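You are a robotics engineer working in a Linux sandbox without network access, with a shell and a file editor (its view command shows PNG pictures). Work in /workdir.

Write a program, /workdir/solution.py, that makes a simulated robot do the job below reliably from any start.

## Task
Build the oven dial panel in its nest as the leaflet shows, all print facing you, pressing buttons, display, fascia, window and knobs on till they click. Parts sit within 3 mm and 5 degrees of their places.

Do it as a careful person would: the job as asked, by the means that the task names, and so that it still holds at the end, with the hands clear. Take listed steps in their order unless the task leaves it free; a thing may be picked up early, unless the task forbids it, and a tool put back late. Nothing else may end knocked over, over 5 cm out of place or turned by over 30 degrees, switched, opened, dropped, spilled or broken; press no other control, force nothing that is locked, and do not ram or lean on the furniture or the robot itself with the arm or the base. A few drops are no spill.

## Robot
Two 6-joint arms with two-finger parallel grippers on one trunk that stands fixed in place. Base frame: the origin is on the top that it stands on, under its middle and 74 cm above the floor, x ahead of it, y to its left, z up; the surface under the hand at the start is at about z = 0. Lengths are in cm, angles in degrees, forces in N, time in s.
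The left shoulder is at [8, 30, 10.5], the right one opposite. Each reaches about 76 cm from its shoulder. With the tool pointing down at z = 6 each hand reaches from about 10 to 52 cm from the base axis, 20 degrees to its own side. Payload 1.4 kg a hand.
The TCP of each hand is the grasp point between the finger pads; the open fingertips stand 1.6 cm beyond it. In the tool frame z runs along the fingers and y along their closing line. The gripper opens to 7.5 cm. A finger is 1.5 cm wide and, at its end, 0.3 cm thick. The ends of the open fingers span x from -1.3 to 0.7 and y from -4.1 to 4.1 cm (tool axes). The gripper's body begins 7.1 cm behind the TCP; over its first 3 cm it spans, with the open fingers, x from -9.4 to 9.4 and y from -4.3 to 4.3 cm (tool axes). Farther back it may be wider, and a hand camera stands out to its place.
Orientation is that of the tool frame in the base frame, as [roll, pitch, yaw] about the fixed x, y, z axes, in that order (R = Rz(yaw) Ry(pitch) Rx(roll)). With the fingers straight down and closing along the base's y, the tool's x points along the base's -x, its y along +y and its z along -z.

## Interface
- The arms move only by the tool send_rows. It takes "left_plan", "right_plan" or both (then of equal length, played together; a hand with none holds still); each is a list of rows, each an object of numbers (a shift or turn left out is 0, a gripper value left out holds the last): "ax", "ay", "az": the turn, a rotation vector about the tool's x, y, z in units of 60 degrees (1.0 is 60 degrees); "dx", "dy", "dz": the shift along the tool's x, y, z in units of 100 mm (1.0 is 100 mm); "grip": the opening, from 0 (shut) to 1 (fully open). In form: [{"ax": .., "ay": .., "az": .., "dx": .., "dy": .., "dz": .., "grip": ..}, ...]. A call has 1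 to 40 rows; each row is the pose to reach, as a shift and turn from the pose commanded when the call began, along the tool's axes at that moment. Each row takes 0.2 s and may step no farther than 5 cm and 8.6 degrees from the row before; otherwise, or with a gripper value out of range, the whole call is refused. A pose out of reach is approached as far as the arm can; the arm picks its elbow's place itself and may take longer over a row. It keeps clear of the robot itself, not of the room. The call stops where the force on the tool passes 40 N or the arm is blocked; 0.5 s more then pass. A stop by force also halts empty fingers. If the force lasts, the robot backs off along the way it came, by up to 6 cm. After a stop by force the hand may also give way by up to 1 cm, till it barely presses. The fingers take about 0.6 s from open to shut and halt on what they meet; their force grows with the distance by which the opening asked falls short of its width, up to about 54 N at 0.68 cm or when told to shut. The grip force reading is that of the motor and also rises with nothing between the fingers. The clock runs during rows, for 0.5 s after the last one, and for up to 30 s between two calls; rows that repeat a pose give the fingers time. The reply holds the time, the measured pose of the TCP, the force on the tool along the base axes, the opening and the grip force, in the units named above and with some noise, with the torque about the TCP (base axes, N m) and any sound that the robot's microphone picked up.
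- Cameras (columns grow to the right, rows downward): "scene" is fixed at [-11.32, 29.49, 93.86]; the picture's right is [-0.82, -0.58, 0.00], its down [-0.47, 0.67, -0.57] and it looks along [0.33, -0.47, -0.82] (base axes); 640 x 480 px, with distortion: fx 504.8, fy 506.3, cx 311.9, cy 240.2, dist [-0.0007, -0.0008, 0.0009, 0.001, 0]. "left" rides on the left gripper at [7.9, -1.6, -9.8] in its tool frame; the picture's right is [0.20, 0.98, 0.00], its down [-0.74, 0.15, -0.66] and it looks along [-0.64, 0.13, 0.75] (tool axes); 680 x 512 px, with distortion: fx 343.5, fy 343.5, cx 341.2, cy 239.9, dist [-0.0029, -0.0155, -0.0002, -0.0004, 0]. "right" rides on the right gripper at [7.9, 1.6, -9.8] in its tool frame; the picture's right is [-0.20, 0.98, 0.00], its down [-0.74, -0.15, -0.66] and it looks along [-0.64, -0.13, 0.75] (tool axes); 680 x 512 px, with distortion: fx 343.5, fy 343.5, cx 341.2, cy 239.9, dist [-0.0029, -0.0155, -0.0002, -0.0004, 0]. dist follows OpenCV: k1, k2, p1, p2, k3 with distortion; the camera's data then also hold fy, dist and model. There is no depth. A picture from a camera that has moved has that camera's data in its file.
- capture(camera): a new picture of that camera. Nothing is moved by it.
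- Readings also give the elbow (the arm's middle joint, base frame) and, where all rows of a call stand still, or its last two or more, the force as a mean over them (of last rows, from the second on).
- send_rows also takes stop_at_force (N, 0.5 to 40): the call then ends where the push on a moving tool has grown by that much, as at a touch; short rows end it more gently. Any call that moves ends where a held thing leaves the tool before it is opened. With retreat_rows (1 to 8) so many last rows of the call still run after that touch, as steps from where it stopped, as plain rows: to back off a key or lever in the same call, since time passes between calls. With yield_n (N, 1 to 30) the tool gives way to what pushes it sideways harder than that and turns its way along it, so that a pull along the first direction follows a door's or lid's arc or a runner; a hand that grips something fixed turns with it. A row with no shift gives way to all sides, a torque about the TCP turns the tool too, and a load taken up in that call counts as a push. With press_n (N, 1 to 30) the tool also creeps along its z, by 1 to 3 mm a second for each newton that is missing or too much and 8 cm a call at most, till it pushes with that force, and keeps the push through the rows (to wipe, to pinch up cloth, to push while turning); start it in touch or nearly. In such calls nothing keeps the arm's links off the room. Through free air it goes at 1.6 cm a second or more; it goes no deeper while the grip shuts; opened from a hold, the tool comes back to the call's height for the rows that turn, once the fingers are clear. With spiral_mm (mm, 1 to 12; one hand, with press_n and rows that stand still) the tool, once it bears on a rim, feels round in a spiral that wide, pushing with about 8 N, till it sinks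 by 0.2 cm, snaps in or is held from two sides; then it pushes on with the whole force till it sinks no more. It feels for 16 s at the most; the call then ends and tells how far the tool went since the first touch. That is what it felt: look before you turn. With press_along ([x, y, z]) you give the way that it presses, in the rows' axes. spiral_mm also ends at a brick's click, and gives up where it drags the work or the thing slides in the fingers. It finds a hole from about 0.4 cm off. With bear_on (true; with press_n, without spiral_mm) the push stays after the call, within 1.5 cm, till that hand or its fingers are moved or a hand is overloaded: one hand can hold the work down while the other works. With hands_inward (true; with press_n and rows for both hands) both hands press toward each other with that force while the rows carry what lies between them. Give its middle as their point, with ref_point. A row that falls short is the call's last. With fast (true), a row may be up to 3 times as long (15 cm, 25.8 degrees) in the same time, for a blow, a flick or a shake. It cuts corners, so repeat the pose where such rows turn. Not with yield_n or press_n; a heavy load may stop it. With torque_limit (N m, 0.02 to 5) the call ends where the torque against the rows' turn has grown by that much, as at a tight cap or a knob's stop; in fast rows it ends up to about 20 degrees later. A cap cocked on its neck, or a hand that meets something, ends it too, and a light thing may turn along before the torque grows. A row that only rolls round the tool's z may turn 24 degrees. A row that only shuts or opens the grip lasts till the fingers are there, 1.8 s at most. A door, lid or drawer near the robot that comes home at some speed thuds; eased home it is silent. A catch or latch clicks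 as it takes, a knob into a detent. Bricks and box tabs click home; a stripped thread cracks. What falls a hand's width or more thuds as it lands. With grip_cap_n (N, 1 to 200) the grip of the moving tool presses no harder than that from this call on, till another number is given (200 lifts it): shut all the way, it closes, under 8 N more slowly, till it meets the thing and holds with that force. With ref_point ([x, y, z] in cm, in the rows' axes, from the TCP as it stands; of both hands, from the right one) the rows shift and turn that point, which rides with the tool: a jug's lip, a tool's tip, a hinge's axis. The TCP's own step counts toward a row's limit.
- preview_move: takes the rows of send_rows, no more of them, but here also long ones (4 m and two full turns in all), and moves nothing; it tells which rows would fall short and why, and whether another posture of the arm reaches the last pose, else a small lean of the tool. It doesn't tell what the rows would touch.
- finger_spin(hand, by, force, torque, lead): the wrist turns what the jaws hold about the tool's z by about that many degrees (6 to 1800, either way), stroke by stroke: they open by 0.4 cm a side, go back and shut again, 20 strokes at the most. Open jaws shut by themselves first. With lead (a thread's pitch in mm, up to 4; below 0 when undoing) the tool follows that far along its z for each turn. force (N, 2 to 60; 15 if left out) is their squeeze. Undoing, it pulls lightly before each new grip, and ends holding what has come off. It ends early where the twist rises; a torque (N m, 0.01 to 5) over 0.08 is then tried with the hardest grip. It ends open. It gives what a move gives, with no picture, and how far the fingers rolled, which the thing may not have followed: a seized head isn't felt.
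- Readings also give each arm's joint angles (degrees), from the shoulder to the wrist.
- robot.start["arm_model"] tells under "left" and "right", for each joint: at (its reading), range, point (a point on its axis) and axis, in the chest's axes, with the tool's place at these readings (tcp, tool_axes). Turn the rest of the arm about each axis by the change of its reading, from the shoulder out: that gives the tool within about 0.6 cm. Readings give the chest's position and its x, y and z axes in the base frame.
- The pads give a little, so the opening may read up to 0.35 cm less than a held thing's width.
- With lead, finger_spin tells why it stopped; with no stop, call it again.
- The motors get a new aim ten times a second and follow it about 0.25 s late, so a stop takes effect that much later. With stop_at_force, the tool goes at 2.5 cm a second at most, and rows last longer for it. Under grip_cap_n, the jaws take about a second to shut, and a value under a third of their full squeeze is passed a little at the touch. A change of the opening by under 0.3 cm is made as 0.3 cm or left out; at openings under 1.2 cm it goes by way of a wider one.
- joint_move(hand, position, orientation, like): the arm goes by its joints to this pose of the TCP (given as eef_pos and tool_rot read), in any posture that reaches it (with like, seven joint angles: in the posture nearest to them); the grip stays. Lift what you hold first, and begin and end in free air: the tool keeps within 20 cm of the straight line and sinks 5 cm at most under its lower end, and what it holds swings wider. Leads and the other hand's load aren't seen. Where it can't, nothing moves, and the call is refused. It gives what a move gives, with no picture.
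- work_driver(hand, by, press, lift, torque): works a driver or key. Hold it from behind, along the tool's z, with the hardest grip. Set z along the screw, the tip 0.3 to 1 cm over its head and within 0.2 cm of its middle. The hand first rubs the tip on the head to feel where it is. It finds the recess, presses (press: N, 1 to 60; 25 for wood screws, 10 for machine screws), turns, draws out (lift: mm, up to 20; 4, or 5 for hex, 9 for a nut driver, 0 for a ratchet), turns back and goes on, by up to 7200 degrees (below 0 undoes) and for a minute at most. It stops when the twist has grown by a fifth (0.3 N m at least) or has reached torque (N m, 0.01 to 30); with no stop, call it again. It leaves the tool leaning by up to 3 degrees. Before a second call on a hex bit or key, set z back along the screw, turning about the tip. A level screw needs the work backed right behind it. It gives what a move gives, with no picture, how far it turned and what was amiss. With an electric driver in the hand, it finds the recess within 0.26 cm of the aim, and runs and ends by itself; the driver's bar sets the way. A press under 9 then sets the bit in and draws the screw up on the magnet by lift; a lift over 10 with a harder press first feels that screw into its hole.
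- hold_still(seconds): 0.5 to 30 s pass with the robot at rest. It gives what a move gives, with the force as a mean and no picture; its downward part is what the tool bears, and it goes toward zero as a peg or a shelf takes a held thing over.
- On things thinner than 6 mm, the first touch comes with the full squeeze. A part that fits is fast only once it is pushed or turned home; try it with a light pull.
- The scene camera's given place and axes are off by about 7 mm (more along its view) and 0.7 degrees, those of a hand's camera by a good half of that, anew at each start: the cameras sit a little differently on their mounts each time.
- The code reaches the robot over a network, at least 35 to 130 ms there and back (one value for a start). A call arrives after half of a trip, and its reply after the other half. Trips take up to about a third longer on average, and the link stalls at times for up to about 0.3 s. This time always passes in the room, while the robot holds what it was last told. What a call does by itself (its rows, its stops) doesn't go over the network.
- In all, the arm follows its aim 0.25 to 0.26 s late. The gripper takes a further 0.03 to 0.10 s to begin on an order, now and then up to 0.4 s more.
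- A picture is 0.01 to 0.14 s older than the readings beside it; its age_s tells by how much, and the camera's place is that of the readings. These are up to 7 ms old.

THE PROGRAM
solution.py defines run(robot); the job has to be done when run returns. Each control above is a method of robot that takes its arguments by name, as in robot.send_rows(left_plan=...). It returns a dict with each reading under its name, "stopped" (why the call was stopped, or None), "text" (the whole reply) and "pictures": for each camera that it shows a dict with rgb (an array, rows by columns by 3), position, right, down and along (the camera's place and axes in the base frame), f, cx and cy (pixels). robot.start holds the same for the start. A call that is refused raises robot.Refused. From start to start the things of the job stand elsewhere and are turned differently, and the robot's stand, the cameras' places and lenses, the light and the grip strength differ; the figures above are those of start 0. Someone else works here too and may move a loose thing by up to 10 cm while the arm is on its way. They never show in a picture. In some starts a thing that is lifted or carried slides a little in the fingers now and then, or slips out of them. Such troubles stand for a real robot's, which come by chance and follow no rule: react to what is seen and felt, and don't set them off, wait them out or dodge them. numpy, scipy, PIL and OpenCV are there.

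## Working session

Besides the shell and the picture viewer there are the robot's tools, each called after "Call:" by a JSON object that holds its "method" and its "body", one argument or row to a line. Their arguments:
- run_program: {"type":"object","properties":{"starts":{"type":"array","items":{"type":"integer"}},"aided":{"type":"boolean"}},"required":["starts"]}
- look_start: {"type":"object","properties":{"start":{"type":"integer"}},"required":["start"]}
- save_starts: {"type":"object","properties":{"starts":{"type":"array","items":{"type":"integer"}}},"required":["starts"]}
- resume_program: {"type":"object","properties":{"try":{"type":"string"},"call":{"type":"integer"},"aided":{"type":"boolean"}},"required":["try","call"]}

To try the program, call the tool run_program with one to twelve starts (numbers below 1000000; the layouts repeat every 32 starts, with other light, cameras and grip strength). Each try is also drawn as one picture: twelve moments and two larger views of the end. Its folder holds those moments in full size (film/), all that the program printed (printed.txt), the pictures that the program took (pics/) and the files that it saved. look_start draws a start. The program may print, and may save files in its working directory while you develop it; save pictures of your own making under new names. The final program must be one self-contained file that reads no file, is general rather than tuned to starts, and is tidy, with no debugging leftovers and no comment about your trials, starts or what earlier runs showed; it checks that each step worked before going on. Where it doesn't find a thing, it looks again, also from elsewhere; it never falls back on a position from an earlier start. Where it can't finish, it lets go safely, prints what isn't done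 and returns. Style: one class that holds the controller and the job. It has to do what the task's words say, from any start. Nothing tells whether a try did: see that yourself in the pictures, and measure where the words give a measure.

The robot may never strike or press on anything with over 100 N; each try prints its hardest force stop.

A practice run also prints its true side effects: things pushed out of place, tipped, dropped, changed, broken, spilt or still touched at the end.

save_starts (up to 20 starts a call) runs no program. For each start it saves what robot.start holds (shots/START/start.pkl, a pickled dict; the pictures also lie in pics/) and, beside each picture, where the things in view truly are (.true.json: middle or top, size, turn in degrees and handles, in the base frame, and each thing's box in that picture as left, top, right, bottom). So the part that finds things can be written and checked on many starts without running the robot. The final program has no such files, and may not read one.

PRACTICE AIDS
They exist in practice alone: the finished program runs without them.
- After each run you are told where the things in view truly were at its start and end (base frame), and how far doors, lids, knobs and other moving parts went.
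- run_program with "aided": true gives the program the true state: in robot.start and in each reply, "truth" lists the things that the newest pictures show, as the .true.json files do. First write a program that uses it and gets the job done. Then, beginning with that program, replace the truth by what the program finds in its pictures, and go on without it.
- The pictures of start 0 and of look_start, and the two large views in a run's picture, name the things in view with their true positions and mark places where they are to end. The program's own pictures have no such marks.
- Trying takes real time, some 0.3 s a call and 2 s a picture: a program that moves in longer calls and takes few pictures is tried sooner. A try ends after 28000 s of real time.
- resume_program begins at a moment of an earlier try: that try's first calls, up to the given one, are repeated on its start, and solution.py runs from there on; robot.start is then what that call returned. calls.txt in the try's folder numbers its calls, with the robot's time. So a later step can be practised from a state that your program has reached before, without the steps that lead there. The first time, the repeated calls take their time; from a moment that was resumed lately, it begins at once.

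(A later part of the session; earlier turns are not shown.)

```bash
cd /workdir; cat src/f_move.py src/g_plan.py
```

```text
    # ------------------------------------------------------------ moving

    def note(self, arm, reply):
        arm.joints = joints_for(arm.hand, read_tool(reply, arm.hand))
        arm.links = np.clip(arm.links, arm.joints - BACKLASH, arm.joints + BACKLASH)
        arm.opening = reply[arm.hand + "_gripper_width"]
        self.reply = reply
        self.snapped |= any(line.startswith("heard") and ("snap" in line or "click" in line)
                            for line in reply["text"].splitlines())

    def send(self, arm, rows, opening=None, may_stop=False):
        """Plays a list of joint commands, in calls that each turn the tool by less than half a turn."""
        if opening is not None:
            arm.grip = float(np.clip(opening / 7.5, 0, 1))
        while rows:
            twists = [to_twist(inverse(arm.aim) @ tool_pose(arm.hand, q)) for q in rows[:40]]
            twists = list(takewhile(lambda twist: np.linalg.norm(twist[3:]) < 150, twists))
            batch, rows = rows[:len(twists)], rows[len(twists):]
            plan = [dict(zip(ROW_KEYS, (twist / ROW_UNITS).tolist()), grip=arm.grip) for twist in twists]
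            reply = self.robot.send_rows(**{arm.hand + "_plan": plan})
            for q in batch:
                arm.links = np.clip(arm.links, q - 1.0, q + 1.0)
            self.note(arm, reply)
            stop = reply["stopped"] or next((key for key in reply if "out of reach" in key), None)
            arm.command = arm.joints if stop else batch[-1]
            arm.aim = tool_pose(arm.hand, arm.command)
            arm.adrift |= bool(stop)
            if arm.held and arm.opening < arm.held.squeezed - 0.45:
                thing, arm.held = arm.held, None
                thing.last = apply(self.tool(arm), thing.grasp[:3, 3]) * [1, 1, 0]
                raise Hitch("the %s slipped out of the fingers" % thing.name)
            if stop and may_stop:
                return
            if stop:
                arm.barred.append(batch[-1])
                raise Hitch("the arm was stopped: %s" % stop)

    @staticmethod
    def between(start, goal):
        """Joint commands from one posture to another, in steps that a row may take."""
        move = goal - start
        way = np.abs(move) @ [0.9, 0.9, 0.8, 0.42, 0.3, 0.08]
        angle = np.abs([move[0], move[1:4].sum(), move[4], move[5]]).sum()
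        return list(np.linspace(start, goal, int(max(way / 4.0, angle / 8.0)) + 2)[1:])

    def lead(self, arm, way):
        """By how much commands have to run ahead for the joints to move this way."""
        radius = np.hypot(*(joint_frames(arm.hand, arm.joints)[3][:2, 3] - SHOULDER[arm.hand][:2]))
        play = PLAY + BACKLASH + np.array([0, 0.0165 * radius, 0, 0, 0, 0]) + np.where(way > 0, *arm.slack)
        return np.sign(way) * play

    def resync(self, arm):
        """After a stop the commanded pose is known only roughly; a move by joints sets it exactly."""
        reply = self.robot.joint_move(hand=arm.hand, position=arm.aim[:3, 3].tolist(),
                                      orientation=Rotation.from_matrix(arm.aim[:3, :3]).as_euler("xyz", True).tolist(),
                                      like=self.reply[arm.hand + "_joint angles"])
        self.note(arm, reply)
        arm.adrift = False

    def steer(self, arm, path, moving):
        """Moves some joints along a path. One that falls short gets more lead next time, one that overshoots less."""
        move = path[-1] - arm.links
        rows = [np.where(moving, links + self.lead(arm, move), arm.joints) for links in path]
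        self.send(arm, self.between(arm.command, rows[0]) + rows[1:] + rows[-1:])
        short = moving * np.sign(move) * (path[-1] + np.sign(move) * BACKLASH - arm.joints)
        arm.slack = np.clip(arm.slack + np.array([move > 0, move < 0]) * np.clip(0.6 * short, -0.2, 0.3), -0.4, 0.8)

    def glide(self, arm, goal, step=0.6):
        """Moves the tool along a straight line."""
        start = self.tool(arm)
        twist = to_twist(inverse(start) @ goal)
        count = int(max(np.linalg.norm(twist[:3]) / step, np.linalg.norm(twist[3:]) / 4)) + 1
        path = [self.links_for(arm, start @ to_pose(twist * (i + 1) / count), -1.0) for i in range(count)]
        if any(links is None for links in path):
            raise Hitch("a straight move is out of reach")
        self.steer(arm, path, abs(path[-1] - arm.links) > 0.1)

    def settle(self, arm, goal, point, half_length, tolerance):
        """Brings a point of the tool to its place by small moves of as few joints as will do; returns their number."""
        weights = np.array([1, 1, 0.5, 0.04, 0.04, max(0.02, np.radians(half_length))])
        for moves in range(8):
            frames = self.frames(arm, arm.links)
            at = apply(frames[-1], point)
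            error = weights * np.append(apply(goal, point) - at, to_twist(goal @ inverse(frames[-1]))[3:])
            if np.linalg.norm(error) < tolerance:
                break
            slope, options = weights[:, None] * (adjoint(shift(*-at)) @ joint_twists(frames)), []
            for moving in map(np.array, list(product((False, True), repeat=6))[1:]):
                move = np.linalg.lstsq(slope * moving, error, rcond=1e-6)[0]
                left = np.sum((slope @ move - error) ** 2) + np.sum((0.09 * slope * moving) ** 2)
                options.append((left, move, moving))
            _, move, moving = min(options, key=lambda option: option[0])
            self.steer(arm, [arm.links + move], moving)
        return moves

    def push(self, arm, goal, point, force):
        """Commands a pose of the tool, and beyond it as far as gives this force at a point of the tool."""
        links = self.links_for(arm, goal, 0.5)
        if links is None:
            raise Hitch("a push is out of reach")
        frames = self.frames(arm, links)
        slope = (adjoint(shift(*-apply(frames[-1], point))) @ joint_twists(frames))[:3]
        beyond = np.degrees(slope.T @ force / 100) / STIFFNESS
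        command = links + beyond + self.lead(arm, beyond) * np.minimum(abs(beyond), 1)
        self.send(arm, list(np.linspace(arm.command, command, 4)[1:]) + [command] * 2, may_stop=True)

    def ease(self, arm):
        """Takes the push off. What remains of it bends the arm a little."""
        self.send(arm, list(np.linspace(arm.command, arm.joints, 4)[1:]) + [arm.joints])
        self.send(arm, [arm.joints] * 2)
        self.doubt[arm.drift, arm.drift] += DRIFT / 3

    def set_fingers(self, arm, opening):
        self.send(arm, [arm.command] * 4, opening)

    def hand_points(self, opening):
        """Points on the outside of the gripper and wrist, in the tool's frame."""
        finger = np.array([[0.33, 0.03, 1.6], [0.33, 0.2, 1.55], [-0.75, 0.03, 1.2], [-0.75, 0.25, 1.2], [0.7, 0.03, 1.35],
                           [0.7, 0.38, 0.95], [0.7, 0.55, 0], [-1.3, 0.3, 0.6], [-1.9, 0.03, -0.1], [-1.9, 0.4, -0.1],
                           [0.7, 0.76, -1.25], [-3, 0.3, -1.25], [0.7, 1.6, -3.2], [-5.15, 0.3, -3.7], [0.7, 2.4, -5.2],
                           [-8, 2.4, -6.6], [-3, 2.4, -6.6]]) + [0, opening / 2, 0]
        body = [*product((-9.4, -4, 1), (-4.6, 0, 4.6), (-7.1,)), *product((6.5, 9.5), (-4, 4), (-8.3,)),
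                *product((11,), (-4, 4), (-10.1,)),
                *product((-8.5, 0), (-4, 4), (-14, -21, -27)), (-12, 0, -19), (-12, 0, -25)]
        return np.vstack([finger, finger * [1, -1, 1], body])

    @staticmethod
    def outline_points(kind):
        """Points round the foot of a thing, in its own frame."""
        if kind.round:
            return np.column_stack([circle(0, 0, kind.width, 8), np.full(8, kind.low)])
        xs = np.linspace(-kind.length / 2, kind.length / 2, int(kind.length / 2) + 2)
        return np.array(list(product(xs, (-kind.width / 2, 0, kind.width / 2), (kind.low,))))

    def obstacles(self, *but):
        solids = list(FIXTURES)
        for thing in self.known(*but):
            solids += moved(plain(thing.kind.shape), thing.pose).solids
        return solids

    @staticmethod
    def clearance(poses, points, solids):
        """The least distance of points, carried to each of the poses, from the table and the solids."""
        poses = np.reshape(poses, (-1, 4, 4))
        points = points @ poses[:, :3, :3].transpose(0, 2, 1) + poses[:, None, :3, 3]
        return np.array([min(distances(some, solids).min(), some[:, 2].min()) for some in points])

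    @staticmethod
    def elbow_room(arm, tool):
        """How much nearer the hand may come to either shoulder before the robot holds it off."""
        gaps = []
        for hand, shoulder in SHOULDER.items():
            point, radius, top = ((0, 0, -8), 12.6, 16) if hand == arm.hand else ((-4.4, 0, -10), 17.0, 45)
            x, y, z = apply(tool, point) - [*shoulder[:2], top]
            gaps.append(np.linalg.norm([x, y, max(z, 0)]) - radius)
        return min(gaps)

    def raised(self, arm, links, height):
        """A posture with the tool higher, and drawn in where that is out of reach."""
        pose = self.tool(arm, links)
        inward = unit(np.append(SHOULDER[arm.hand][:2] - pose[:2, 3], 0))
        options = (self.links_for(arm, shift(*(height * (Z + back * inward))) @ pose) for back in (0, 0.5, 1, 2))
        return next((option for option in options if option is not None), links)

    def routes(self, arm, start, goal, clear):
        """Postures to pass on the way from one to another: direct, higher, and then by ever wider detours."""
        yield []
        for height in (3, 7):
            yield [self.raised(arm, start, height), self.raised(arm, goal, height)]
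        chance = np.random.default_rng(0)
        for width in np.linspace(0.2, 1.5, 400):
            up, down = (self.raised(arm, q, chance.uniform(1, 7)) for q in (start, goal))
            shares = np.sort(chance.uniform(0, 1, (chance.integers(1, 3), 1)), 0)
            noise = width * (chance.normal(0, 1, (len(shares), 6)) * [10, 20, 20, 12, 12, 40] - [0, 20, 0, 0, 0, 0])
            noise[:, 3] -= noise[:, 1] + noise[:, 2]
            vias = np.clip(up + shares * (down - up) + noise, np.maximum(JOINT_LOW + 3, [-180, -30, 25, -90, -90, -180]),
                           np.minimum(JOINT_HIGH - 3, 140))
            if all(map(clear, vias)):
                yield [up, *vias, down]

    def travel(self, arm, goal, opening=None):
        """Goes to a posture by the first route that keeps clear of everything."""
        for other in self.arms:
            if other is not arm and not other.parked:
                self.park(other)
        if arm.adrift:
            self.resync(arm)
        points = self.hand_points(arm.opening if opening is None else max(opening, arm.opening))
        if arm.held:
            points = np.vstack([points, apply(arm.held.grasp, self.outline_points(arm.held.kind))])
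        solids, start, best = self.obstacles() + LOW_THINGS, arm.command, (-np.inf, None)
        ends = np.array([self.tool(arm, q) for q in (start, goal)])
        tight = self.clearance(ends, points, solids)
        for route in self.routes(arm, start, goal, lambda q: self.clearance(self.tool(arm, q), points, solids)[0] > 3):
            rows = [q for a, b in zip([start] + route, route + [goal]) for q in self.between(a, b) + [b]]
            poses = np.array([self.tool(arm, q) for q in rows])
            away = np.linalg.norm(poses[:, None, :3, 3] - ends[:, :3, 3], axis=2)
            spare = (self.clearance(poses, points, solids) - np.minimum(3, (tight - 0.4 + away / 5).min(1))).min()
            room = [self.elbow_room(arm, pose) for pose in poses]
            spare = min(spare, min(room) - min(0, room[0], room[-1]) + 0.5)
            best = max(best, (spare, rows), key=lambda option: option[0])
            if spare > 0:
                break
        if best[0] < -1.5:
            raise Hitch("no clear route")
        arm.parked, arm.slack = False, arm.slack / 2
        self.spare = best[0]  # DEV
        self.send(arm, best[1] + [goal], opening)

    def park(self, arm):
        side = 1 if arm.hand == "left" else -1
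        others = [other for other in self.arms if other is not arm]
        was, others[0].parked = others[0].parked, True
        self.travel(arm, np.array([40.0 * side, -10, 88, 85, 0, 0]))
        arm.parked, others[0].parked = True, was

    # ------------------------------------------------------------ looking

    def shoot(self, arm):
        shot = self.make_shot(arm, self.robot.capture(camera=arm.hand)["pictures"][arm.hand])
        self.attend(shot)
        return shot

    @staticmethod
    def blanked(view, kind, pose):
        """The view's usable pixels, less those that a thing hides; its pose is in the camera's frame."""
        outline = circle(0, 0, kind.width, 12) if kind.round else rectangle(0, 0, kind.length, kind.width)
        free = np.ones_like(view.free)
        cover(view, free, apply(pose, [(x, y, z) for x, y in outline for z in (kind.low, min(kind.high, 1.1))]), 3)
        if kind.opening:
            cover(view, free, apply(pose, [(x, y, 0) for x, y in rectangle(0, 0, *kind.opening) * 0.9]), 0, 1)
        return free * view.free

    def look(self, arm):
        """Takes a picture and lets the landmarks in it tell where the hand is."""
        shot = self.shoot(arm)
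        view = shot.view
        if arm.held:
            self.measure_held(shot)
            view.free = self.blanked(view, arm.held.kind, inverse(arm.mount) @ arm.held.grasp)
        free, eye = view.free, inverse(self.camera(shot))
        for thing in self.loose():
            view.free = self.blanked(view, thing.kind, eye @ thing.pose)
        marks = [thing for thing in self.known() if thing.name in GROUND or thing is self.board and thing.seat is not None]
        shot.shows = [thing.name for thing in marks if self.measure(shot, thing)]
        view.free = free
        return shot

    @staticmethod
    def measure_held(shot):
        """Measures how the part sits in the fingers, and whether it has slid there."""
        arm, thing = shot.arm, shot.arm.held
        guess = inverse(arm.mount) @ thing.taken
        result = fit_widely(shot.view, thing.kind.carried, guess, thing.taken_doubt)
        slid = fit_well(shot.view, thing.kind.carried, guess, thing.slid_doubt)
        thing.result, thing.slid = result, slid  # DEV
        if slid.share > 0.5 and slid.count > 1.2 * result.count + 3:
            thing.taken = thing.grasp = arm.mount @ slid.pose
        elif result.share > 0.3:
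            thing.grasp = arm.mount @ result.pose

    def sweep(self, posture, azimuths):
        """Pictures of the table from high above, with each arm in turn."""
        shots = []
        for arm in self.arms:
            side = np.array([1, 1, 1, 1, 1, 1] if arm.hand == "right" else [-1, 1, 1, 1, -1, -1])
            for azimuth in azimuths:
                goal = side * [azimuth, *posture]
                arm.parked = False
                self.send(arm, self.between(arm.command, goal) + [goal] * 2, 0.0)
                shots.append(self.shoot(arm))
            self.park(arm)
        return shots

    def look_closer(self, point):
        """A picture of a place on the table from near by, or None if no arm gets there."""
        solids, points = self.obstacles(), self.hand_points(0.0)
        for arm in sorted(self.arms, key=lambda arm: np.linalg.norm(SHOULDER[arm.hand] - point)):
            azimuth = yaw_of(np.outer(point - SHOULDER[arm.hand], X))
            for lean, roll, back in product((0, 15, 30, 45), (90, -90, 0), (11, 16)):
                pose = shift(*point) @ turn(Z, azimuth) @ turn(Y, -lean) @ turn(Z, roll) @ DOWN @ shift(z=-back)
                links = self.links_for(arm, pose)
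                if links is not None and self.clearance(pose, points, solids)[0] > 3:
                    self.travel(arm, links, 0.0)
                    return self.look(arm)
        return None

    def missing(self):
        return [thing for thing in self.things if thing.pose is None]

    def survey(self):
        """Finds afresh all that isn't in the panel, looking from more places while something is missing."""
        shots = []
        for posture, azimuths in SWEEPS:
            for arm in self.arms:
                if not arm.parked and self.nest.pose is not None:
                    self.park(arm)
            shots += self.sweep(posture, azimuths)
            if len(shots) == 2 * len(azimuths):
                for thing in self.known(self.named["leaflet"]):
                    if thing.seat is None:
                        thing.last, thing.pose = thing.pose[:3, 3], None
                for shot in shots if self.nest.pose is not None else ():
                    self.attend(shot)
                    self.measure(shot, self.nest)
            for thing in self.missing():
                if thing is self.nest or self.nest.pose is not None:
                    (self.find_leaflet if thing.name == "leaflet" else self.find)(thing, shots)
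            for thing in self.missing():
                for point in (thing.hint, thing.last):
                    closer = thing.pose is None and point is not None and self.look_closer(point)
                    if closer:
                        shots.append(closer)
                        self.find(thing, [closer])
            if not self.missing():
                return

    # ------------------------------------------------------------ choosing how to take and place a part

    def seat_of(self, step):
        """Where a step's part belongs. The fascia has to fit both the plate and the board's buttons."""
        board = self.nest.pose if self.board.seat is None else self.board.pose @ inverse(self.board.seat)
        share = 1.0 if step.base == "board" else 0.5 if step.name == "fascia" else 0.0
        return self.nest.pose @ to_pose(share * to_twist(inverse(self.nest.pose) @ board)) @ step.seat

    def hover_height(self, thing, step):
        """How far above its seat a part is clear of the panel."""
        top = max(other.seat[2, 3] + other.kind.high for other in self.things if other.seat is not None)
        over = top + 1.0 - step.seat[2, 3] - thing.kind.low if thing.kind.length > 10 else 0
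        return max(over, thing.kind.entry + 2.0)

    def best_turn(self, arm, thing, pose, grip, solids, wider=1.5, step=15, lift=3.0):
        """The cheapest of a thing's equal poses at which an arm can hold it so, with its cost, or None."""
        points, best = np.vstack([self.hand_points(min(grip.width + more, 7.5)) for more in (0, wider)]), None
        for yaw in range(0, 360, step if thing.kind.round else 360 if thing.kind.keyed else 180):
            tool = pose @ turn(Z, yaw) @ grip.pose
            links = self.links_for(arm, tool)
            above = self.links_for(arm, shift(z=lift) @ tool)
            if links is None or above is None:
                continue
            room = self.elbow_room(arm, tool)
            barred = sum(np.all(abs(q - some) < NEARBY) for q in arm.barred for some in (links, above))
            gap = min(distances(apply(shift(z=up) @ tool, points), solids).min() for up in (0, 1.5, 3))
            lowest = apply(tool, points)[:, 2].min()
            if gap < 0.03 or lowest < -0.25 or room < 0:
                continue
            cost = (3 * max(0, 0.5 - gap) + 4 * max(0, 0.1 - lowest) + max(0, 55 - links[2]) / 20
                    + max(0, links[2] - 130) / 15 + max(0, abs(links[5]) - 100) / 15 + abs(links[5]) / 400
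                    + (lean_of(tool @ DOWN) / 40) ** 2 + max(0, 2.5 - room) / 2 + 5 * barred)
            if best is None or cost < best.cost:
                best = Record(arm=arm, grip=grip, pose=pose, turn=turn(Z, yaw), cost=cost)
        return best

    def picks(self, thing):
        solids = self.obstacles(thing)
        found = (self.best_turn(arm, thing, thing.pose, grip, solids)
                 for arm, grip in product(self.arms, thing.kind.grips))
        return sorted(filter(None, found), key=lambda pick: pick.cost + pick.grip.cost)

    def seatings(self, thing, step):
        """The ways to hold a part at its seat, by arm and grip."""
        solids = self.obstacles(thing, *self.on_nest())
        found = (self.best_turn(arm, thing, self.seat_of(step), grip, solids, 0.5, 90, self.hover_height(thing, step))
                 for arm, grip in product(self.arms, thing.kind.grips) if grip.tilt <= 15 and not grip.skew)
        return list(filter(None, found))

    def direct(self, thing, pose, seatings):
        """The cheapest way to take a part from a pose and seat it with the same grip, or None."""
        solids, options = self.obstacles(thing), []
        for place in seatings:
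            pick = self.best_turn(place.arm, thing, pose, place.grip, solids)
            if pick:
                options.append(Record(thing=thing, pick=pick, place=place, seats=True,
                                      cost=pick.cost + place.cost + 2 * place.grip.cost))
        return cheapest(options)

    def free_spots(self, thing, near):
        """Places on the bare table with room round them, those nearest to some points first."""
        kind, (x, y) = thing.kind, self.nest.pose[:2, 3]
        poses = [shift(x + dx, y + dy) @ turn(Z, yaw) for dx in range(-15, 19, 3) for dy in range(-39, 40, 3)
                 for yaw in ([0] if kind.round else range(0, 360, 30))]
        poses.sort(key=lambda pose: sum(np.sum((pose[:2, 3] - at[:2]) ** 2) for at in near))
        solids, points = self.obstacles(thing), self.outline_points(kind) * [1, 1, 0] + [0, 0, 0.15]
        solids = [planes[abs(planes[:, 2]) < 0.9] for planes in solids]
        return (pose for pose in poses if distances(apply(pose, points), solids).min() > 3.0)

    def detour(self, thing, picks):
        """The cheapest way to set a part down where it can then be taken for its seat, or None."""
        if not picks:
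            return None
        seatings = self.seatings(thing, next(step for step in self.steps if step.name == thing.name))
        near = [SHOULDER[way.arm.hand] + 22 * X for way in (cheapest(seatings), picks[0]) if way]
        solids, options, resting = self.obstacles(thing), [], thing.kind.stances[0]
        for ground in islice(self.free_spots(thing, near), 400):
            for pick, stance in product(picks[:6], (resting, shift(z=-thing.kind.low))):
                place = self.best_turn(pick.arm, thing, ground @ stance, pick.grip, solids, 1.0, 30)
                if place:
                    onward = self.direct(thing, ground @ resting, seatings)
                    cost = 2 + 4 * thing.moves + pick.cost + pick.grip.cost + place.cost + (onward.cost if onward else 99)
                    options.append(Record(thing=thing, pick=pick, place=place, seats=False, cost=cost))
                    break
            if sum(option.cost < 99 for option in options) >= (4 if thing.kind.round else 20):
                break
        return cheapest(options)

    def near(self, thing, margin, above=-1.0):
        """The loose parts whose foot comes within a margin of a thing's outline and is higher than its own."""
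        kind = thing.kind
        solids = moved(bulk(0, 0, kind.length + 2 * margin, kind.width + 2 * margin, kind.low + above, 20),
                       thing.pose).solids
        return [other for other in self.loose(thing)
                if distances(apply(other.pose, self.outline_points(other.kind)), solids).min() < 0]

    def on_nest(self):
        return self.near(self.nest, 0.8)

    def plan(self, step):
        """What to do next for a step: seat its part, or set it or what is in the way down elsewhere."""
        parts = [thing for thing in self.loose() if thing.name == step.name]
        if not parts:
            raise Hitch("the %s wasn't found" % step.name)
        ways = [self.detour(other, self.picks(other)) for thing in self.on_nest() or parts if thing.kind.length > 10
                for other in self.near(thing, 0.0, 0.5)]
        if not any(ways):
            ways = [self.detour(thing, self.picks(thing)) for thing in self.on_nest()]
        if not any(ways):
            ways = [self.direct(thing, thing.pose, self.seatings(thing, step)) for thing in parts]
            if not any(way and way.cost < 4 for way in ways):
                ways += [self.detour(thing, self.picks(thing)) for thing in parts]
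        if not any(ways):
            ways = [self.detour(other, self.picks(other)) for other in self.near(parts[0], 3.0)]
        if not any(ways):
            raise Hitch("there is no way to take the %s" % step.name)
        return cheapest(ways)
```

```bash
cd /workdir; cat src/h_job.py dev/hooks.py build.sh dev/mock.py dev/digest.py
```

```text
    # ------------------------------------------------------------ taking, setting down and seating

    def posture(self, arm, tool):
        links = self.links_for(arm, tool, 0.5)
        if links is None:
            raise Hitch("a place is out of reach")
        return links

    def examine(self, arm, thing):
        """Looks at a loose part from near by, and finds it there anew."""
        shot = self.look(arm)
        result = self.seek(shot, thing, thing.pose, 0.6)
        thing.result = result  # DEV
        if result.share < 0.45 or result.count < 20:
            self.refuted.append((thing.name, thing.pose[:2, 3]))
            raise Hitch("the %s isn't where it was" % thing.name)
        self.accept(shot, thing, result)

    def take(self, thing, pick):
        """Grips a part and lifts it. False if it lies so differently that the grip has to be planned anew."""
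        arm, grip = pick.arm, pick.grip

        def goal(height):
            return thing.pose @ shift(z=height) @ pick.turn @ grip.pose

        self.travel(arm, self.posture(arm, shift(z=3.0) @ goal(0)), min(grip.width + 1.5, 7.5))
        self.examine(arm, thing)
        change = to_twist(inverse(pick.pose) @ thing.pose)
        if np.linalg.norm(change[:3]) > 1.5 or np.linalg.norm(change[3:]) > 15:
            return False
        self.glide(arm, goal(1.8))
        if not self.measure(self.look(arm), thing):
            self.examine(arm, thing)
        self.settle(arm, goal(1.6), TIPS, grip.width / 2, 0.2)
        self.glide(arm, goal(0))
        if self.above(arm, goal(0), TIPS) > 0.6:
            raise Hitch("the fingers met something over the %s" % thing.name)
        self.settle(arm, goal(0), TIPS, grip.width / 2, 0.07)
        self.set_fingers(arm, 0.0)
        if not grip.width - 0.5 < arm.opening < grip.width + 0.2 + grip.skew / 25:
            raise Hitch("the fingers missed the %s" % thing.name)
        # Shutting centres the part between the pads and squares it to them.
        thing.pose = thing.pose @ pick.turn
        slope, lever = self.relation(arm, arm.links, thing), adjoint(grip.pose @ shift(*TIPS))
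        off = to_twist(inverse(thing.pose @ grip.pose) @ self.tool(arm)) * [1, 0, 1, 0, 1, 0]
        thing.taken = thing.grasp = inverse(grip.shut @ to_pose(off))
        seating = spread(*[0.05 + grip.skew / 80] * 3, 0.7 + grip.skew / 2, 2.5, 0.7 + grip.skew / 2)
        thing.taken_doubt = slope @ self.doubt @ slope.T / 2 + lever @ seating @ lever.T
        thing.slid_doubt = thing.taken_doubt + lever @ spread(0.25, 0, 0.3, 0, 8, 0) @ lever.T
        thing.pick, thing.squeezed = pick, arm.opening
        arm.held, thing.pose = thing, None
        self.glide(arm, shift(z=3.0) @ self.tool(arm))
        return True

    def above(self, arm, goal, point):
        """How much higher a point of the tool is than at the goal."""
        return (apply(self.tool(arm), point) - apply(goal, point))[2]

    def lower(self, arm, goal, point, stages):
        """Lowers the tool toward a pose, to these heights over it, till something bears it; returns its last height."""
        for stage in stages:
            slack = arm.slack
            self.glide(arm, shift(z=stage) @ goal, 0.3)
            left = self.above(arm, goal, point)
            self.staged(arm, goal, point, stage)  # DEV
            if left > stage + 0.2:
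                arm.slack = slack
                break
        return left

    def release(self, arm, room):
        """Opens the fingers and lifts them clear."""
        thing, arm.held = arm.held, None
        self.put(thing, self.tool(arm) @ thing.grasp, spread(0.3, 0.3, 0.2, 3, 3, 3))
        self.set_fingers(arm, thing.pick.grip.width + room)
        self.glide(arm, shift(z=3.0) @ self.tool(arm))

    def set_down(self, arm, pose):
        thing = arm.held
        thing.moves += 1
        self.travel(arm, self.posture(arm, shift(z=3.0) @ pose @ inverse(thing.grasp)))
        self.look(arm)
        self.glide(arm, shift(z=1.2) @ pose @ inverse(thing.grasp))
        self.lower(arm, pose @ inverse(thing.grasp), TIPS, (0.4, -0.1))
        self.ease(arm)
        self.release(arm, 1.5)
        self.examine(arm, thing)

    def insert(self, arm, step, turned):
        """Pushes the held part into its seat, trying beside it where it meets something. True if it clicked."""
        thing, kind = arm.held, arm.held.kind

        def goal(height, offset=(0, 0)):
            return self.seat_of(step) @ turned @ shift(z=height) @ inverse(thing.grasp) @ shift(*offset)

        def foot():
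            return apply(thing.grasp, [0, 0, kind.low])

        hover = self.hover_height(thing, step)
        self.travel(arm, self.posture(arm, goal(hover)))
        self.look(arm)
        self.glide(arm, goal(hover - 0.5))
        for offset in SEARCH:
            self.glide(arm, goal(kind.entry + 0.7, offset))
            for _ in range(3):
                if not {"nest", "board"} & set(self.look(arm).shows):
                    raise Hitch("the panel can't be seen")
                if not self.settle(arm, goal(kind.entry + 0.55, offset), foot(), kind.length / 2, 0.08):
                    break
            # Going straight down, the joints keep their way, so each stage makes up for the errors of the last.
            tool = self.tool(arm)
            home = shift(*(apply(goal(0, offset), foot()) - apply(tool, foot()))) @ tool
            stages = [kind.entry + 0.25, *np.arange(kind.entry - 0.05, kind.tight, -0.6), kind.tight - 0.1]
            left = self.lower(arm, home, foot(), stages)
            self.snapped = False
            for force in (8, 15, 22, 30) if kind.clicks else (6, 12)[:1 + (left > 0.15)]:
                if not self.snapped and not arm.adrift and (force < 20 or left < kind.tight + 0.15):
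                    self.push(arm, shift(z=max(left - 0.3, min(left, 0.1))) @ home, foot(), -force * Z)
                    left = self.above(arm, home, foot())
            self.ease(arm)
            if self.above(arm, goal(0), foot()) > 0.15:
                self.look(arm)
            if self.above(arm, goal(0), foot()) < (0.4 if self.snapped else 0.25):
                return self.snapped
            self.glide(arm, shift(z=kind.entry + 1.2 - self.above(arm, goal(0), foot())) @ self.tool(arm))
            if arm.adrift:
                self.resync(arm)
        raise Hitch("the %s doesn't go in" % thing.name)

    def press(self, arm, thing):
        """Presses on a part with the fingertips. True if it clicks."""
        tool = self.tool(arm)
        goal = shift(*(apply(thing.pose, [0, 0, thing.kind.high]) - apply(tool, FOREMOST))) @ tool
        self.set_fingers(arm, thing.kind.span)
        self.glide(arm, shift(z=0.6) @ goal)
        self.settle(arm, shift(z=0.4) @ goal, FOREMOST, 0.0, 0.1)
        self.snapped = False
        self.lower(arm, goal, FOREMOST, (0.0,))
        for force in (12, 22, 30):
            if not self.snapped:
                self.push(arm, goal, FOREMOST, -force * Z)
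        self.ease(arm)
        self.glide(arm, shift(z=2.0) @ self.tool(arm))
        self.set_fingers(arm, thing.pick.grip.width + 0.6)
        return self.snapped

    def height_seen(self, arm, thing, step, turned):
        """How far above its seat a picture shows a part, or None if it doesn't show it there."""
        tip = 8 / max(thing.kind.length, 4)
        for again in (False, True):
            if again:
                self.glide(arm, self.tool(arm, self.raised(arm, arm.links, 2.0)))
            thing.pose = None
            shot = self.look(arm)
            self.put(thing, self.seat_of(step) @ turned, spread(0.07, 0.07, 0.4, 1.5, tip, tip), self.named[step.base])
            expected = self.expect(shot, thing)
            result = fit_well(shot.view, thing.kind.carried, expected.pose, expected.doubt)
            thing.result = result  # DEV
            self.kept(shot, thing)  # DEV
            if result.share > 0.33:
                self.learn(expected, result)
                return (inverse(self.seat_of(step)) @ thing.pose)[2, 3]
        return None

    def seat(self, arm, step, turned):
        """Fits the held part, lets go, and checks that it is home."""
        thing = arm.held
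        clicked = self.insert(arm, step, turned)
        self.release(arm, 0.6)
        height = self.height_seen(arm, thing, step, turned)
        if thing.kind.clicks and not clicked and height is not None:
            clicked = self.press(arm, thing)
            height = self.height_seen(arm, thing, step, turned)
        if not clicked and (height is None or height > 0.35):
            raise Hitch("the %s isn't in its seat" % thing.name)
        if thing.kind.clicks and not clicked:
            self.unheard.append(thing.name)
        self.add_to_panel(thing, step)

    def add_to_panel(self, thing, step):
        """Makes a fitted part one with the landmark that it sits on. To the other landmark it only hides things."""
        base = self.named[step.base]
        play = spread(0.07, 0.07, 0.05, 0.4, 0.15, 0.3) if thing is self.board else np.zeros((6, 6))
        self.put(thing, base.pose @ inverse(base.seat) @ step.seat, play, base)
        thing.seat = step.seat
        for landmark in (self.nest, self.board):
            if landmark.seat is not None and landmark is not thing:
                shape = moved(thing.kind.fitted, inverse(landmark.seat) @ step.seat)
                shows = landmark is base and thing is not self.board
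                landmark.shape = joined([landmark.shape, shape if shows else plain(shape)])
        if step.base == "board" or step.name == "fascia":
            self.loosen(self.board, spread(0.04, 0.04, 0.01, 0, 0, 0.15))
        self.steps.pop(0)

    # ------------------------------------------------------------ the job

    def advance(self):
        """Takes one part, and seats it or sets it down in a better place."""
        step = self.steps[0]
        way = self.plan(step)
        if self.take(way.thing, way.pick):
            if way.seats:
                self.seat(way.pick.arm, step, way.place.turn)
            else:
                self.set_down(way.pick.arm, way.place.pose @ way.place.turn)

    def withdraw(self, arm):
        """Lifts a hand clear, sets down what it holds, and parks it."""
        if not arm.held and arm.grip == 0 and arm.opening > 0.3:
            self.set_fingers(arm, arm.opening + 1.0)
        up = self.raised(arm, arm.links, 4.0 if self.tool(arm)[2, 3] < 11 else 0.0)
        self.glide(arm, self.tool(arm, up))
        if arm.held:
            way = self.detour(arm.held, [arm.held.pick])
            if way is None:
                raise Hitch("there is no room for the %s" % arm.held.name)
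            self.set_down(arm, way.place.pose @ way.place.turn)
        self.park(arm)

    def clear_hands(self):
        for arm in self.arms:
            if not arm.parked:
                self.withdraw(arm)

    def build(self):
        for arm in self.arms:
            self.find_mount(arm, self.robot.start["pictures"][arm.hand])
        lost, tries, reason = True, 0, None
        while self.steps and tries < 10:
            left = len(self.steps)
            try:
                if lost:
                    self.clear_hands()
                    self.survey()
                lost = False
                self.advance()
            except (Hitch, self.robot.Refused) as hitch:
                lost, reason = True, hitch
                self.hitched(hitch)  # DEV
            tries = tries + 1 if len(self.steps) == left else 0
        for _ in range(3):
            try:
                self.clear_hands()
            except (Hitch, self.robot.Refused):
                continue
        if self.steps:
            print("Not fitted: %s (%s)." % (", ".join(step.name for step in self.steps), reason))
        if self.unheard:
            print("In place, but no click was heard: %s." % ", ".join(self.unheard))


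def run(robot):
    PanelBuilder(robot).build()


# ---------------------------------------------------------------- DEV HOOKS (not part of the final file)
import pickle, traceback, time, zlib, sys, os
np.set_printoptions(precision=2, suppress=True, linewidth=200)
LOGF = None; REC = []; CTL = []; NOTES = []
RESUME = None; STOP_AFTER = None
def log(*a): print(*a, file=LOGF, flush=True)
def wrap(name, before=None, after=None):
    f = getattr(PanelBuilder, name); static = isinstance(PanelBuilder.__dict__[name], staticmethod)
    def g(self, *a, **k):
        c = before(self, *a, **k) if before else None
        r = f(*a, **k) if static else f(self, *a, **k)
        if after: after(self, r, c, *a, **k)
        return r
    setattr(PanelBuilder, name, g)
def res(t, r=None): r = r or t.result; return '%s s%.2f n%d' % (t.name, r.share, r.count)
def b_send(self, arm, rows, *a, **k): return arm.joints.copy(), arm.command.copy(), self.calls
def a_send(self, r, c, arm, rows, *a, **k):
    CTL.append((arm.hand, sys._getframe(3 if sys._getframe(2).f_code.co_name == 'steer' else 2).f_code.co_name, c[0], c[1], rows[-1], arm.joints.copy(), len(rows), arm.held and arm.held.name))
def b_note(self, arm, reply):
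    extra = [l for l in reply['text'].split('\n') if not l.startswith(('left_', 'right_', 'left joints', 'right joints', 'clock', 'chest', 'head', 'stops so far'))]
    if extra: log('      TEXT', extra, 'call', self.calls)
def a_shot(self, r, c, arm, picture):
    r.i = len(REC); REC.append(dict(hand=arm.hand, jpg=cv2.imencode('.jpg', picture['rgb'], [1, 95])[1], meta={k: v for k, v in picture.items() if k != 'rgb'}, opening=arm.opening, mount=arm.mount, fits=[], cam=self.camera(r), call=self.calls, links=r.links))
def keep(self, shot, t, result, tag=''):
    REC[shot.i]['fits'].append((t.name + tag, result.pose, result.share, result.count, len(STEPS) - len(self.steps)))
def a_measure(self, r, c, shot, t):
    if t.result.count:
        keep(self, shot, t, t.result)
        if not self.surveying and t.name not in ('tray', 'rest'): log('      #%d' % shot.i, res(t), r, 'moved', to_twist(inverse(c) @ t.result.pose))
def b_measure(self, shot, t): return inverse(self.camera(shot)) @ t.pose
def a_held(self, r, c, shot):
    t = shot.arm.held; keep(self, shot, t, t.result, '*'); slid = t.taken is not c
    log('      #%d held' % shot.i, res(t), '| s%.2f n%d' % (t.slid.share, t.slid.count), 'SLID' if slid else 'vs taken', to_twist(inverse(c) @ t.grasp), 'w %.2f' % shot.arm.opening)
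    if slid: NOTES.append('slid ' + t.name)
def a_accept(self, r, c, shot, t, result):
    keep(self, shot, t, result)
    if not self.surveying: log('      #%d accept %s s%.2f n%d' % (shot.i, t.name, result.share, result.count), t.pose[:3, 3], 'yaw %.1f lean %.1f' % (yaw_of(t.pose), lean_of(t.pose)))
def b_survey(self): self.surveying = True; log('SURVEY call', self.calls, 'shot', len(REC))
def a_survey(self, r, c):
    self.surveying = False
    log('  ' + '; '.join('%s %s' % (t.name, 'MISSING' if t.pose is None else '%.1f,%.1f,%.0f c%.0f s%.0f' % (*t.pose[:2, 3], yaw_of(t.pose), t.best.colour * 100, t.best.share * 100)) for t in self.things if t.seat is None and (t.pose is None or getattr(t, 'best', None))))
def b_take(self, t, pick): log('  take', t.name, t.pose[:3, 3], pick.arm.hand, 'tilt', pick.grip.tilt, 'w', pick.grip.width, 'cost %.1f' % pick.cost, 'q', self.links_for(pick.arm, pick.pose @ pick.turn @ pick.grip.pose).round(), 'call', self.calls)
def a_take(self, r, c, t, pick):
    if r: log('    taken: w %.2f' % t.squeezed, 'off', to_twist(pick.grip.pose @ t.taken))
    else: log('    REPLAN'); NOTES.append('replan ' + t.name)
def a_settle(self, r, c, arm, goal, point, *a): log('    settle %d calls' % (self.calls - c), apply(self.tool(arm), point) - apply(goal, point), to_twist(self.tool(arm) @ inverse(goal))[3:])
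def a_lower(self, r, c, arm, goal, point, h): log('    lower: left %.2f' % r, apply(self.tool(arm), point) - apply(goal, point), to_twist(self.tool(arm) @ inverse(goal))[3:], 'F', self.reply[arm.hand + '_wrist_force'])
def where(self, arm):
    if arm.held: return to_twist(inverse(self.seat_of(self.steps[0])) @ self.tool(arm) @ arm.held.grasp)
    return apply(inverse(self.seat_of(self.steps[0])) @ self.tool(arm), FOREMOST)
def a_push(self, r, c, arm, goal, point, force): log('    push %.0f' % np.linalg.norm(force), where(self, arm), 'F', self.reply[arm.hand + '_wrist_force'])
def a_ease(self, r, c, arm): log('    eased', where(self, arm)[:3], 'F', self.reply[arm.hand + '_wrist_force'])
def b_add(self, t, step): log('    SEATED', t.name, to_twist(inverse(self.seat_of(step)) @ t.pose))
def hitched(self, h):
    log('HITCH', h, 'call', self.calls, 'shot', len(REC), 'in', '>'.join(f.name for f in traceback.extract_tb(h.__traceback__) if f.name != 'g')); NOTES.append('H:%s' % str(h)[:60]); self.surveying = False
    if len([n for n in NOTES if n.startswith('H:')]) >= MAX_HITCHES: raise RuntimeError('hitches')
PanelBuilder.hitched = hitched
def surprised(self, shot, r): log('      #%d SURPRISE s%.2f n%d' % (shot.i, r.share, r.count)); NOTES.append('surprise')
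PanelBuilder.surprised = surprised
def kept(self, shot, t): keep(self, shot, t, t.result); log('      #%d at seat' % shot.i, res(t))
PanelBuilder.kept = kept
def staged(self, arm, goal, point, stage): e = apply(self.tool(arm), point) - apply(goal, point); log('      stage %.2f' % stage, e, 'F', self.reply[arm.hand + '_wrist_force'])
PanelBuilder.staged = staged
def b_advance(self):
    if STOP_AFTER is not None and len(STEPS) - len(self.steps) >= STOP_AFTER: raise RuntimeError('stop')
    save(self); log('STEP', self.steps[0].name, self.steps[0].seat[:3, 3], 'call', self.calls, 'clock', self.reply['clock'], 'real %.0f cpu %.0f' % (time.time() - T0, time.process_time()))
wrap('send', b_send, a_send); wrap('note', b_note); wrap('make_shot', None, a_shot); wrap('measure', b_measure, a_measure); wrap('measure_held', lambda self, shot: shot.arm.held.taken, a_held)
wrap('accept', None, a_accept); wrap('survey', b_survey, a_survey); wrap('take', b_take, a_take); wrap('settle', lambda self, *a: self.calls, a_settle)
wrap('lower', None, a_lower); wrap('push', None, a_push); wrap('ease', None, a_ease); wrap('add_to_panel', b_add); wrap('advance', b_advance)
wrap('set_down', lambda self, arm, pose: log('  set down at', pose[:3, 3], round(yaw_of(pose))))
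wrap('seat', lambda self, arm, step, turned: log('  seat', arm.held.name, 'q', self.posture(arm, self.seat_of(step) @ turned @ inverse(arm.held.grasp)).round(), 'call', self.calls))
wrap('press', lambda self, arm, t: (log('  PRESS', t.name), NOTES.append('press ' + t.name)))
wrap('height_seen', None, lambda self, r, c, *a: log('    height seen', r and round(r, 2)))
wrap('resync', None, lambda self, r, c, arm: log('    resync', arm.joints - arm.command))
wrap('travel', None, lambda self, r, c, *a, **k: self.spare < 0 and (log('    TIGHT ROUTE %.1f' % self.spare), NOTES.append('tight %.1f' % self.spare)))
def save(self):
    for t in self.things:
        if getattr(t, 'best', None): t.best.shot = t.best.result = None
        t.result = t.slid = None
    d = {k: v for k, v in self.__dict__.items() if k != 'robot'}; d['reply'] = {k: v for k, v in self.reply.items() if k != 'pictures'}
    open('state%d.pkl' % self.calls, 'wb').write(zlib.compress(pickle.dumps(d), 1))
def load(b, path):
    b.__dict__.update(pickle.loads(zlib.decompress(open(path, 'rb').read()))); b.steps = STEPS[len(STEPS) - len(b.steps):]
    for a in b.arms: a.barred = getattr(a, 'barred', [])
    for t in b.things:
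        if t.shape is t.kind.shape: t.shape = KINDS[t.name].shape
        t.kind = KINDS[t.name]; t.moves = getattr(t, 'moves', 0)
class Counting:
    def __init__(s, robot): s.r = robot; s.start = robot.start; s.Refused = robot.Refused; s.b = None
    def __getattr__(s, k):
        f = getattr(s.r, k)
        def g(**kw):
            s.b.calls += 1; return f(**kw)
        return g
MAX_HITCHES = 2
def run(robot):
    global LOGF, T0
    LOGF = open('log.txt', 'w'); T0 = time.time(); c = Counting(robot)
    if RESUME:
        b = c.b = PanelBuilder.__new__(PanelBuilder); b.robot = c; load(b, RESUME); b.find_mount = lambda *a: 1; c.start = dict(pictures=dict(left=0, right=0))
        b.survey = lambda: b.__dict__.pop('survey'); b.clear_hands = lambda: b.__dict__.pop('clear_hands')
    else:
        b = c.b = PanelBuilder(c); b.calls = 0; b.surveying = False
    try: b.build()
    except Exception as e: log(traceback.format_exc()[-900:]); print('FAILED', repr(e), len(b.steps), 'left')
    finally:
        log('END calls', b.calls, 'real %.0f cpu %.0f' % (time.time() - T0, time.process_time())); pickle.dump(REC, open('rec.pkl', 'wb')); pickle.dump(CTL, open('ctl.pkl', 'wb'))
        print('; '.join(NOTES))
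#!/bin/sh
# build.sh [final]
cd /workdir; if [ "$1" = final ]; then cat src/*.py > solution.py; else cat src/*.py dev/hooks.py $1 > solution.py; fi; python -c "import ast;ast.parse(open('/workdir/solution.py').read())"; wc -l solution.py
"""Dry run of the job with ideal vision: python mock.py STATE.pkl|start ..."""
import sys,os,pickle,time,zlib
os.makedirs('/tmp/mock',exist_ok=True); os.chdir('/tmp/mock')
exec(compile(open('/workdir/solution.py').read(),'/workdir/solution.py','exec'))
class Refused(Exception): pass
class Mock:
    Refused=Refused
    def __init__(s,pic): s.pic=pic; s.aim={}; s.q={}; s.open={'left':0,'right':0}; s.low=99
    def reply(s,text=''):
        r=dict(stopped=None,text=text,clock=0)
        for h in HANDS:
            T=tool_pose(h,s.q[h]); r[h+'_eef_pos']=T[:3,3]; r[h+'_tool_rot']=Rotation.from_matrix(T[:3,:3]).as_euler('xyz',True); r[h+'_gripper_width']=s.open[h]; r[h+'_wrist_force']=0; r[h+'_joint angles']=[0]*7
        return r
    def send_rows(s,**k):
        (key,plan),=k.items(); h=key[:-5]; prev=a=s.aim[h]; arm=s.b.arms[h=='right']
        for row in plan:
            T=a@to_pose(np.array([row[k]*v for k,v in zip(ROW_KEYS,ROW_UNITS)])); d=to_twist(inverse(prev)@T); prev=T
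            assert np.linalg.norm(d[:3])<=5 and np.linalg.norm(d[3:])<=8.6,d
            q=joints_for(h,T); assert q is not None; pl=PLAY+[0,.0165*np.hypot(*(joint_frames(h,q)[3][:2,3]-SHOULDER[h][:2])),0,0,0,0]; s.q[h]=np.clip(s.q[h],q-pl,q+pl)
        s.aim[h]=T; g=plan[-1]['grip']*7.5; names=[f.name for f in traceback.extract_stack()]
        if g>0 or not arm.held: s.open[h]=g
        if g==0 and 'take' in names and not arm.held: s.open[h]=s.width-.1
        return s.reply('heard: snap' if 'push' in names and s.b.steps[0].name not in('plate','spacer','board') else '')
    def capture(s,camera):
        p=dict(s.pic); arm=s.b.arms[camera=='right']; C=tool_pose(camera,s.q[camera])@arm.given_mount
        p.update(position=C[:3,3],right=C[:3,0],down=C[:3,1],along=C[:3,2]); return dict(pictures={camera:p})
P=PanelBuilder; FULL=os.environ.get('FULL')
def fake(pose): return Record(pose=pose,share=.9,count=99.,information=np.zeros((6,6)))
def patch():
    P.measure=lambda self,shot,t:True
    P.seek=lambda self,shot,t,pose,w:fake(inverse(self.camera(shot))@pose)
    P.accept=lambda self,shot,t,r:None; P.height_seen=lambda self,arm,t,step,turned:(setattr(t,"pose",self.seat_of(step)),0.0)[1]
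    if not FULL: P.measure_held=lambda self,shot:None
    wrap('take',lambda self,t,pick:setattr(M,'width',pick.grip.width))
def from_survey(s):
    L=pickle.load(open(f'/workdir/runs/010_start{s}/log.pkl','rb')); start=dict(L[0][3]); start['pictures']={'left':L[0][2],'right':L[1][2]}
    b=P(Record(start=start)); shots=[]; b.calls=0; b.surveying=True
    for tag,h,p,r,t in L:
        arm=b.arms[h=='right']; arm.opening=r[h+'_gripper_width']; arm.links=joints_for(h,read_tool(r,h))
        if tag=='start': b.find_mount(arm,p)
        elif tag!='open': shots.append(b.make_shot(arm,p))
    for th in b.things: (b.find_leaflet if th.name=='leaflet' else b.find)(th,shots)
    for arm in b.arms: arm.command=arm.joints=arm.links; arm.aim=tool_pose(arm.hand,arm.links); arm.grip=0
    b.calls=s; save(b); b.surveying=False
if __name__=='__main__':
    LOGF=open('pre.txt','w')
    for a in sys.argv[1:]:
        if a.isdigit() and not os.path.exists(f'state{a}.pkl'): from_survey(int(a))
    patch(); save=lambda s:None
    pic=pickle.load(open('/workdir/shots/0/start.pkl','rb'))['pictures']['left']
    for a in sys.argv[1:]:
        M=Mock(pic); b=P.__new__(P); load(b,f'state{a}.pkl' if a.isdigit() else a); M.start=dict(pictures=dict(left=0,right=0)); b.robot=c=Counting(M); c.b=M.b=b; b.calls=0; b.surveying=False
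        for arm in b.arms: M.aim[arm.hand]=arm.aim; M.q[arm.hand]=arm.joints
        b.find_mount=lambda *a:1; b.survey=lambda:None; T0=time.time(); tag=a if a.isdigit() else a.split('start')[1].split('/')[0]; LOGF=open(f'log{tag}.txt','w'); NOTES.clear(); REC.clear(); MAX_HITCHES=2
        try: b.build()
        except Exception: print(traceback.format_exc()[-700:])
        L=open(f'log{tag}.txt').read().split('\n')
        print(tag,'calls',b.calls,'t %.0f'%(time.time()-T0),NOTES,'relays',[L[i-k].split()[1] for i,l in enumerate(L) if l.startswith('  set down') for k in [next(k for k in range(50) if L[i-k].startswith('  take '))]],'max cost',max(float(l.split('cost')[1].split()[0]) for l in L if l.startswith('  take ')),flush=True)
"""digest.py RUN [starts]: one line per start: per part 'name:tries(left..)force height'"""
import sys,glob,re
for d in sorted(glob.glob(f'/workdir/runs/{sys.argv[1]}_start*'),key=lambda p:int(p.split('start')[1])):
    s=d.split('start')[1]
    if len(sys.argv)>2 and s not in sys.argv[2].split(','): continue
    out=[]; cur=None
    for l in open(d+'/log.txt'):
        if l.startswith('  seat '): cur=[l.split()[1][:3],[],'']; out.append(cur)
        elif l.startswith('  set down'): out.append(['~'+name,[],'']); cur=None
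        elif l.startswith('  take'): name=l.split()[1][:3]; cur=None
        elif l.startswith('SURVEY'): out.append(['S',[],'']); cur=None
        elif l.startswith('HITCH'): out.append(['!'+l[6:l.index(' call')][-28:]+'!',[],'']); cur=None
        elif l.startswith('END'): out.append([l.strip()[4:],[],''])
        elif cur:
            if 'lower: left' in l: cur[1].append('%.0f'%(float(l.split()[2])*10))
            elif 'PRESS' in l: cur[1].append('P')
            elif 'heard' in l and cur[1]: cur[1][-1]+='*'
            elif '  push ' in l and float(l.split()[1])>12: cur[1][-1]+='+'
            elif 'height seen' in l: h=l.split()[-1]; cur[2]='' if h!='None' and abs(float(h))<.15 else '='+h
    print(s+':',' '.join(c[0]+(':'+','.join(c[1]) if c[1] else '')+c[2] for c in out))
```

```bash
cd /workdir; nproc; free -g | head -2; ./build.sh; ls /tmp/mock; for d in runs/013_start* runs/014_start*; do ls -tr $d/state* 2>/dev/null| head -1; done; tail -20 /tmp/mock/log24.txt
```

```text
2
               total        used        free      shared  buff/cache   available
Mem:               3           0           3           0           0           3
1739 solution.py
log0.txt
log11.txt
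log14.txt
log16.txt
log2.txt
log24.txt
log26.txt
log29.txt
log4.txt
log7.txt
pre.txt
state2.pkl
state7.pkl
runs/013_start0/state22.pkl
runs/013_start1/state90.pkl
runs/013_start12/state86.pkl
runs/013_start2/state22.pkl
runs/013_start24/state51.pkl
runs/013_start26/state22.pkl
runs/013_start29/state22.pkl
runs/013_start3/state22.pkl
runs/013_start4/state51.pkl
runs/013_start6/state22.pkl
runs/013_start7/state22.pkl
runs/013_start9/state22.pkl
runs/014_start0/state22.pkl
runs/014_start24/state51.pkl
runs/014_start4/state51.pkl
runs/014_start7/state22.pkl
      stage 0.90 [-0.  -0.   0.9] F 0
      TEXT [''] call 364
      stage 0.60 [-0.  -0.   0.6] F 0
      TEXT [''] call 365
      stage -0.10 [-0.  -0.  -0.1] F 0
    lower: left -0.10 [-0.  -0.  -0.1] [-0.  0. -0.] F 0
      TEXT ['heard: snap'] call 366
    push 8 [-0.07 -0.41 -1.68 -1.88 -0.33 -0.02] F 0
      TEXT [''] call 367
      TEXT [''] call 368
    eased [-0.07 -0.41 -1.68] F 0
      TEXT [''] call 369
      TEXT [''] call 370
    SEATED fascia [0. 0. 0. 0. 0. 0.]
STEP window [0.  0.  4.8] call 370 clock 0 real 10 cpu 41
HITCH there is no way to take the window call 370 shot 68 in build>advance>plan
      TEXT [''] call 371
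      TEXT [''] call 372
STEP window [0.  0.  4.8] call 372 clock 0 real 10 cpu 41
HITCH there is no way to take the window call 372 shot 68 in build>advance>plan
```

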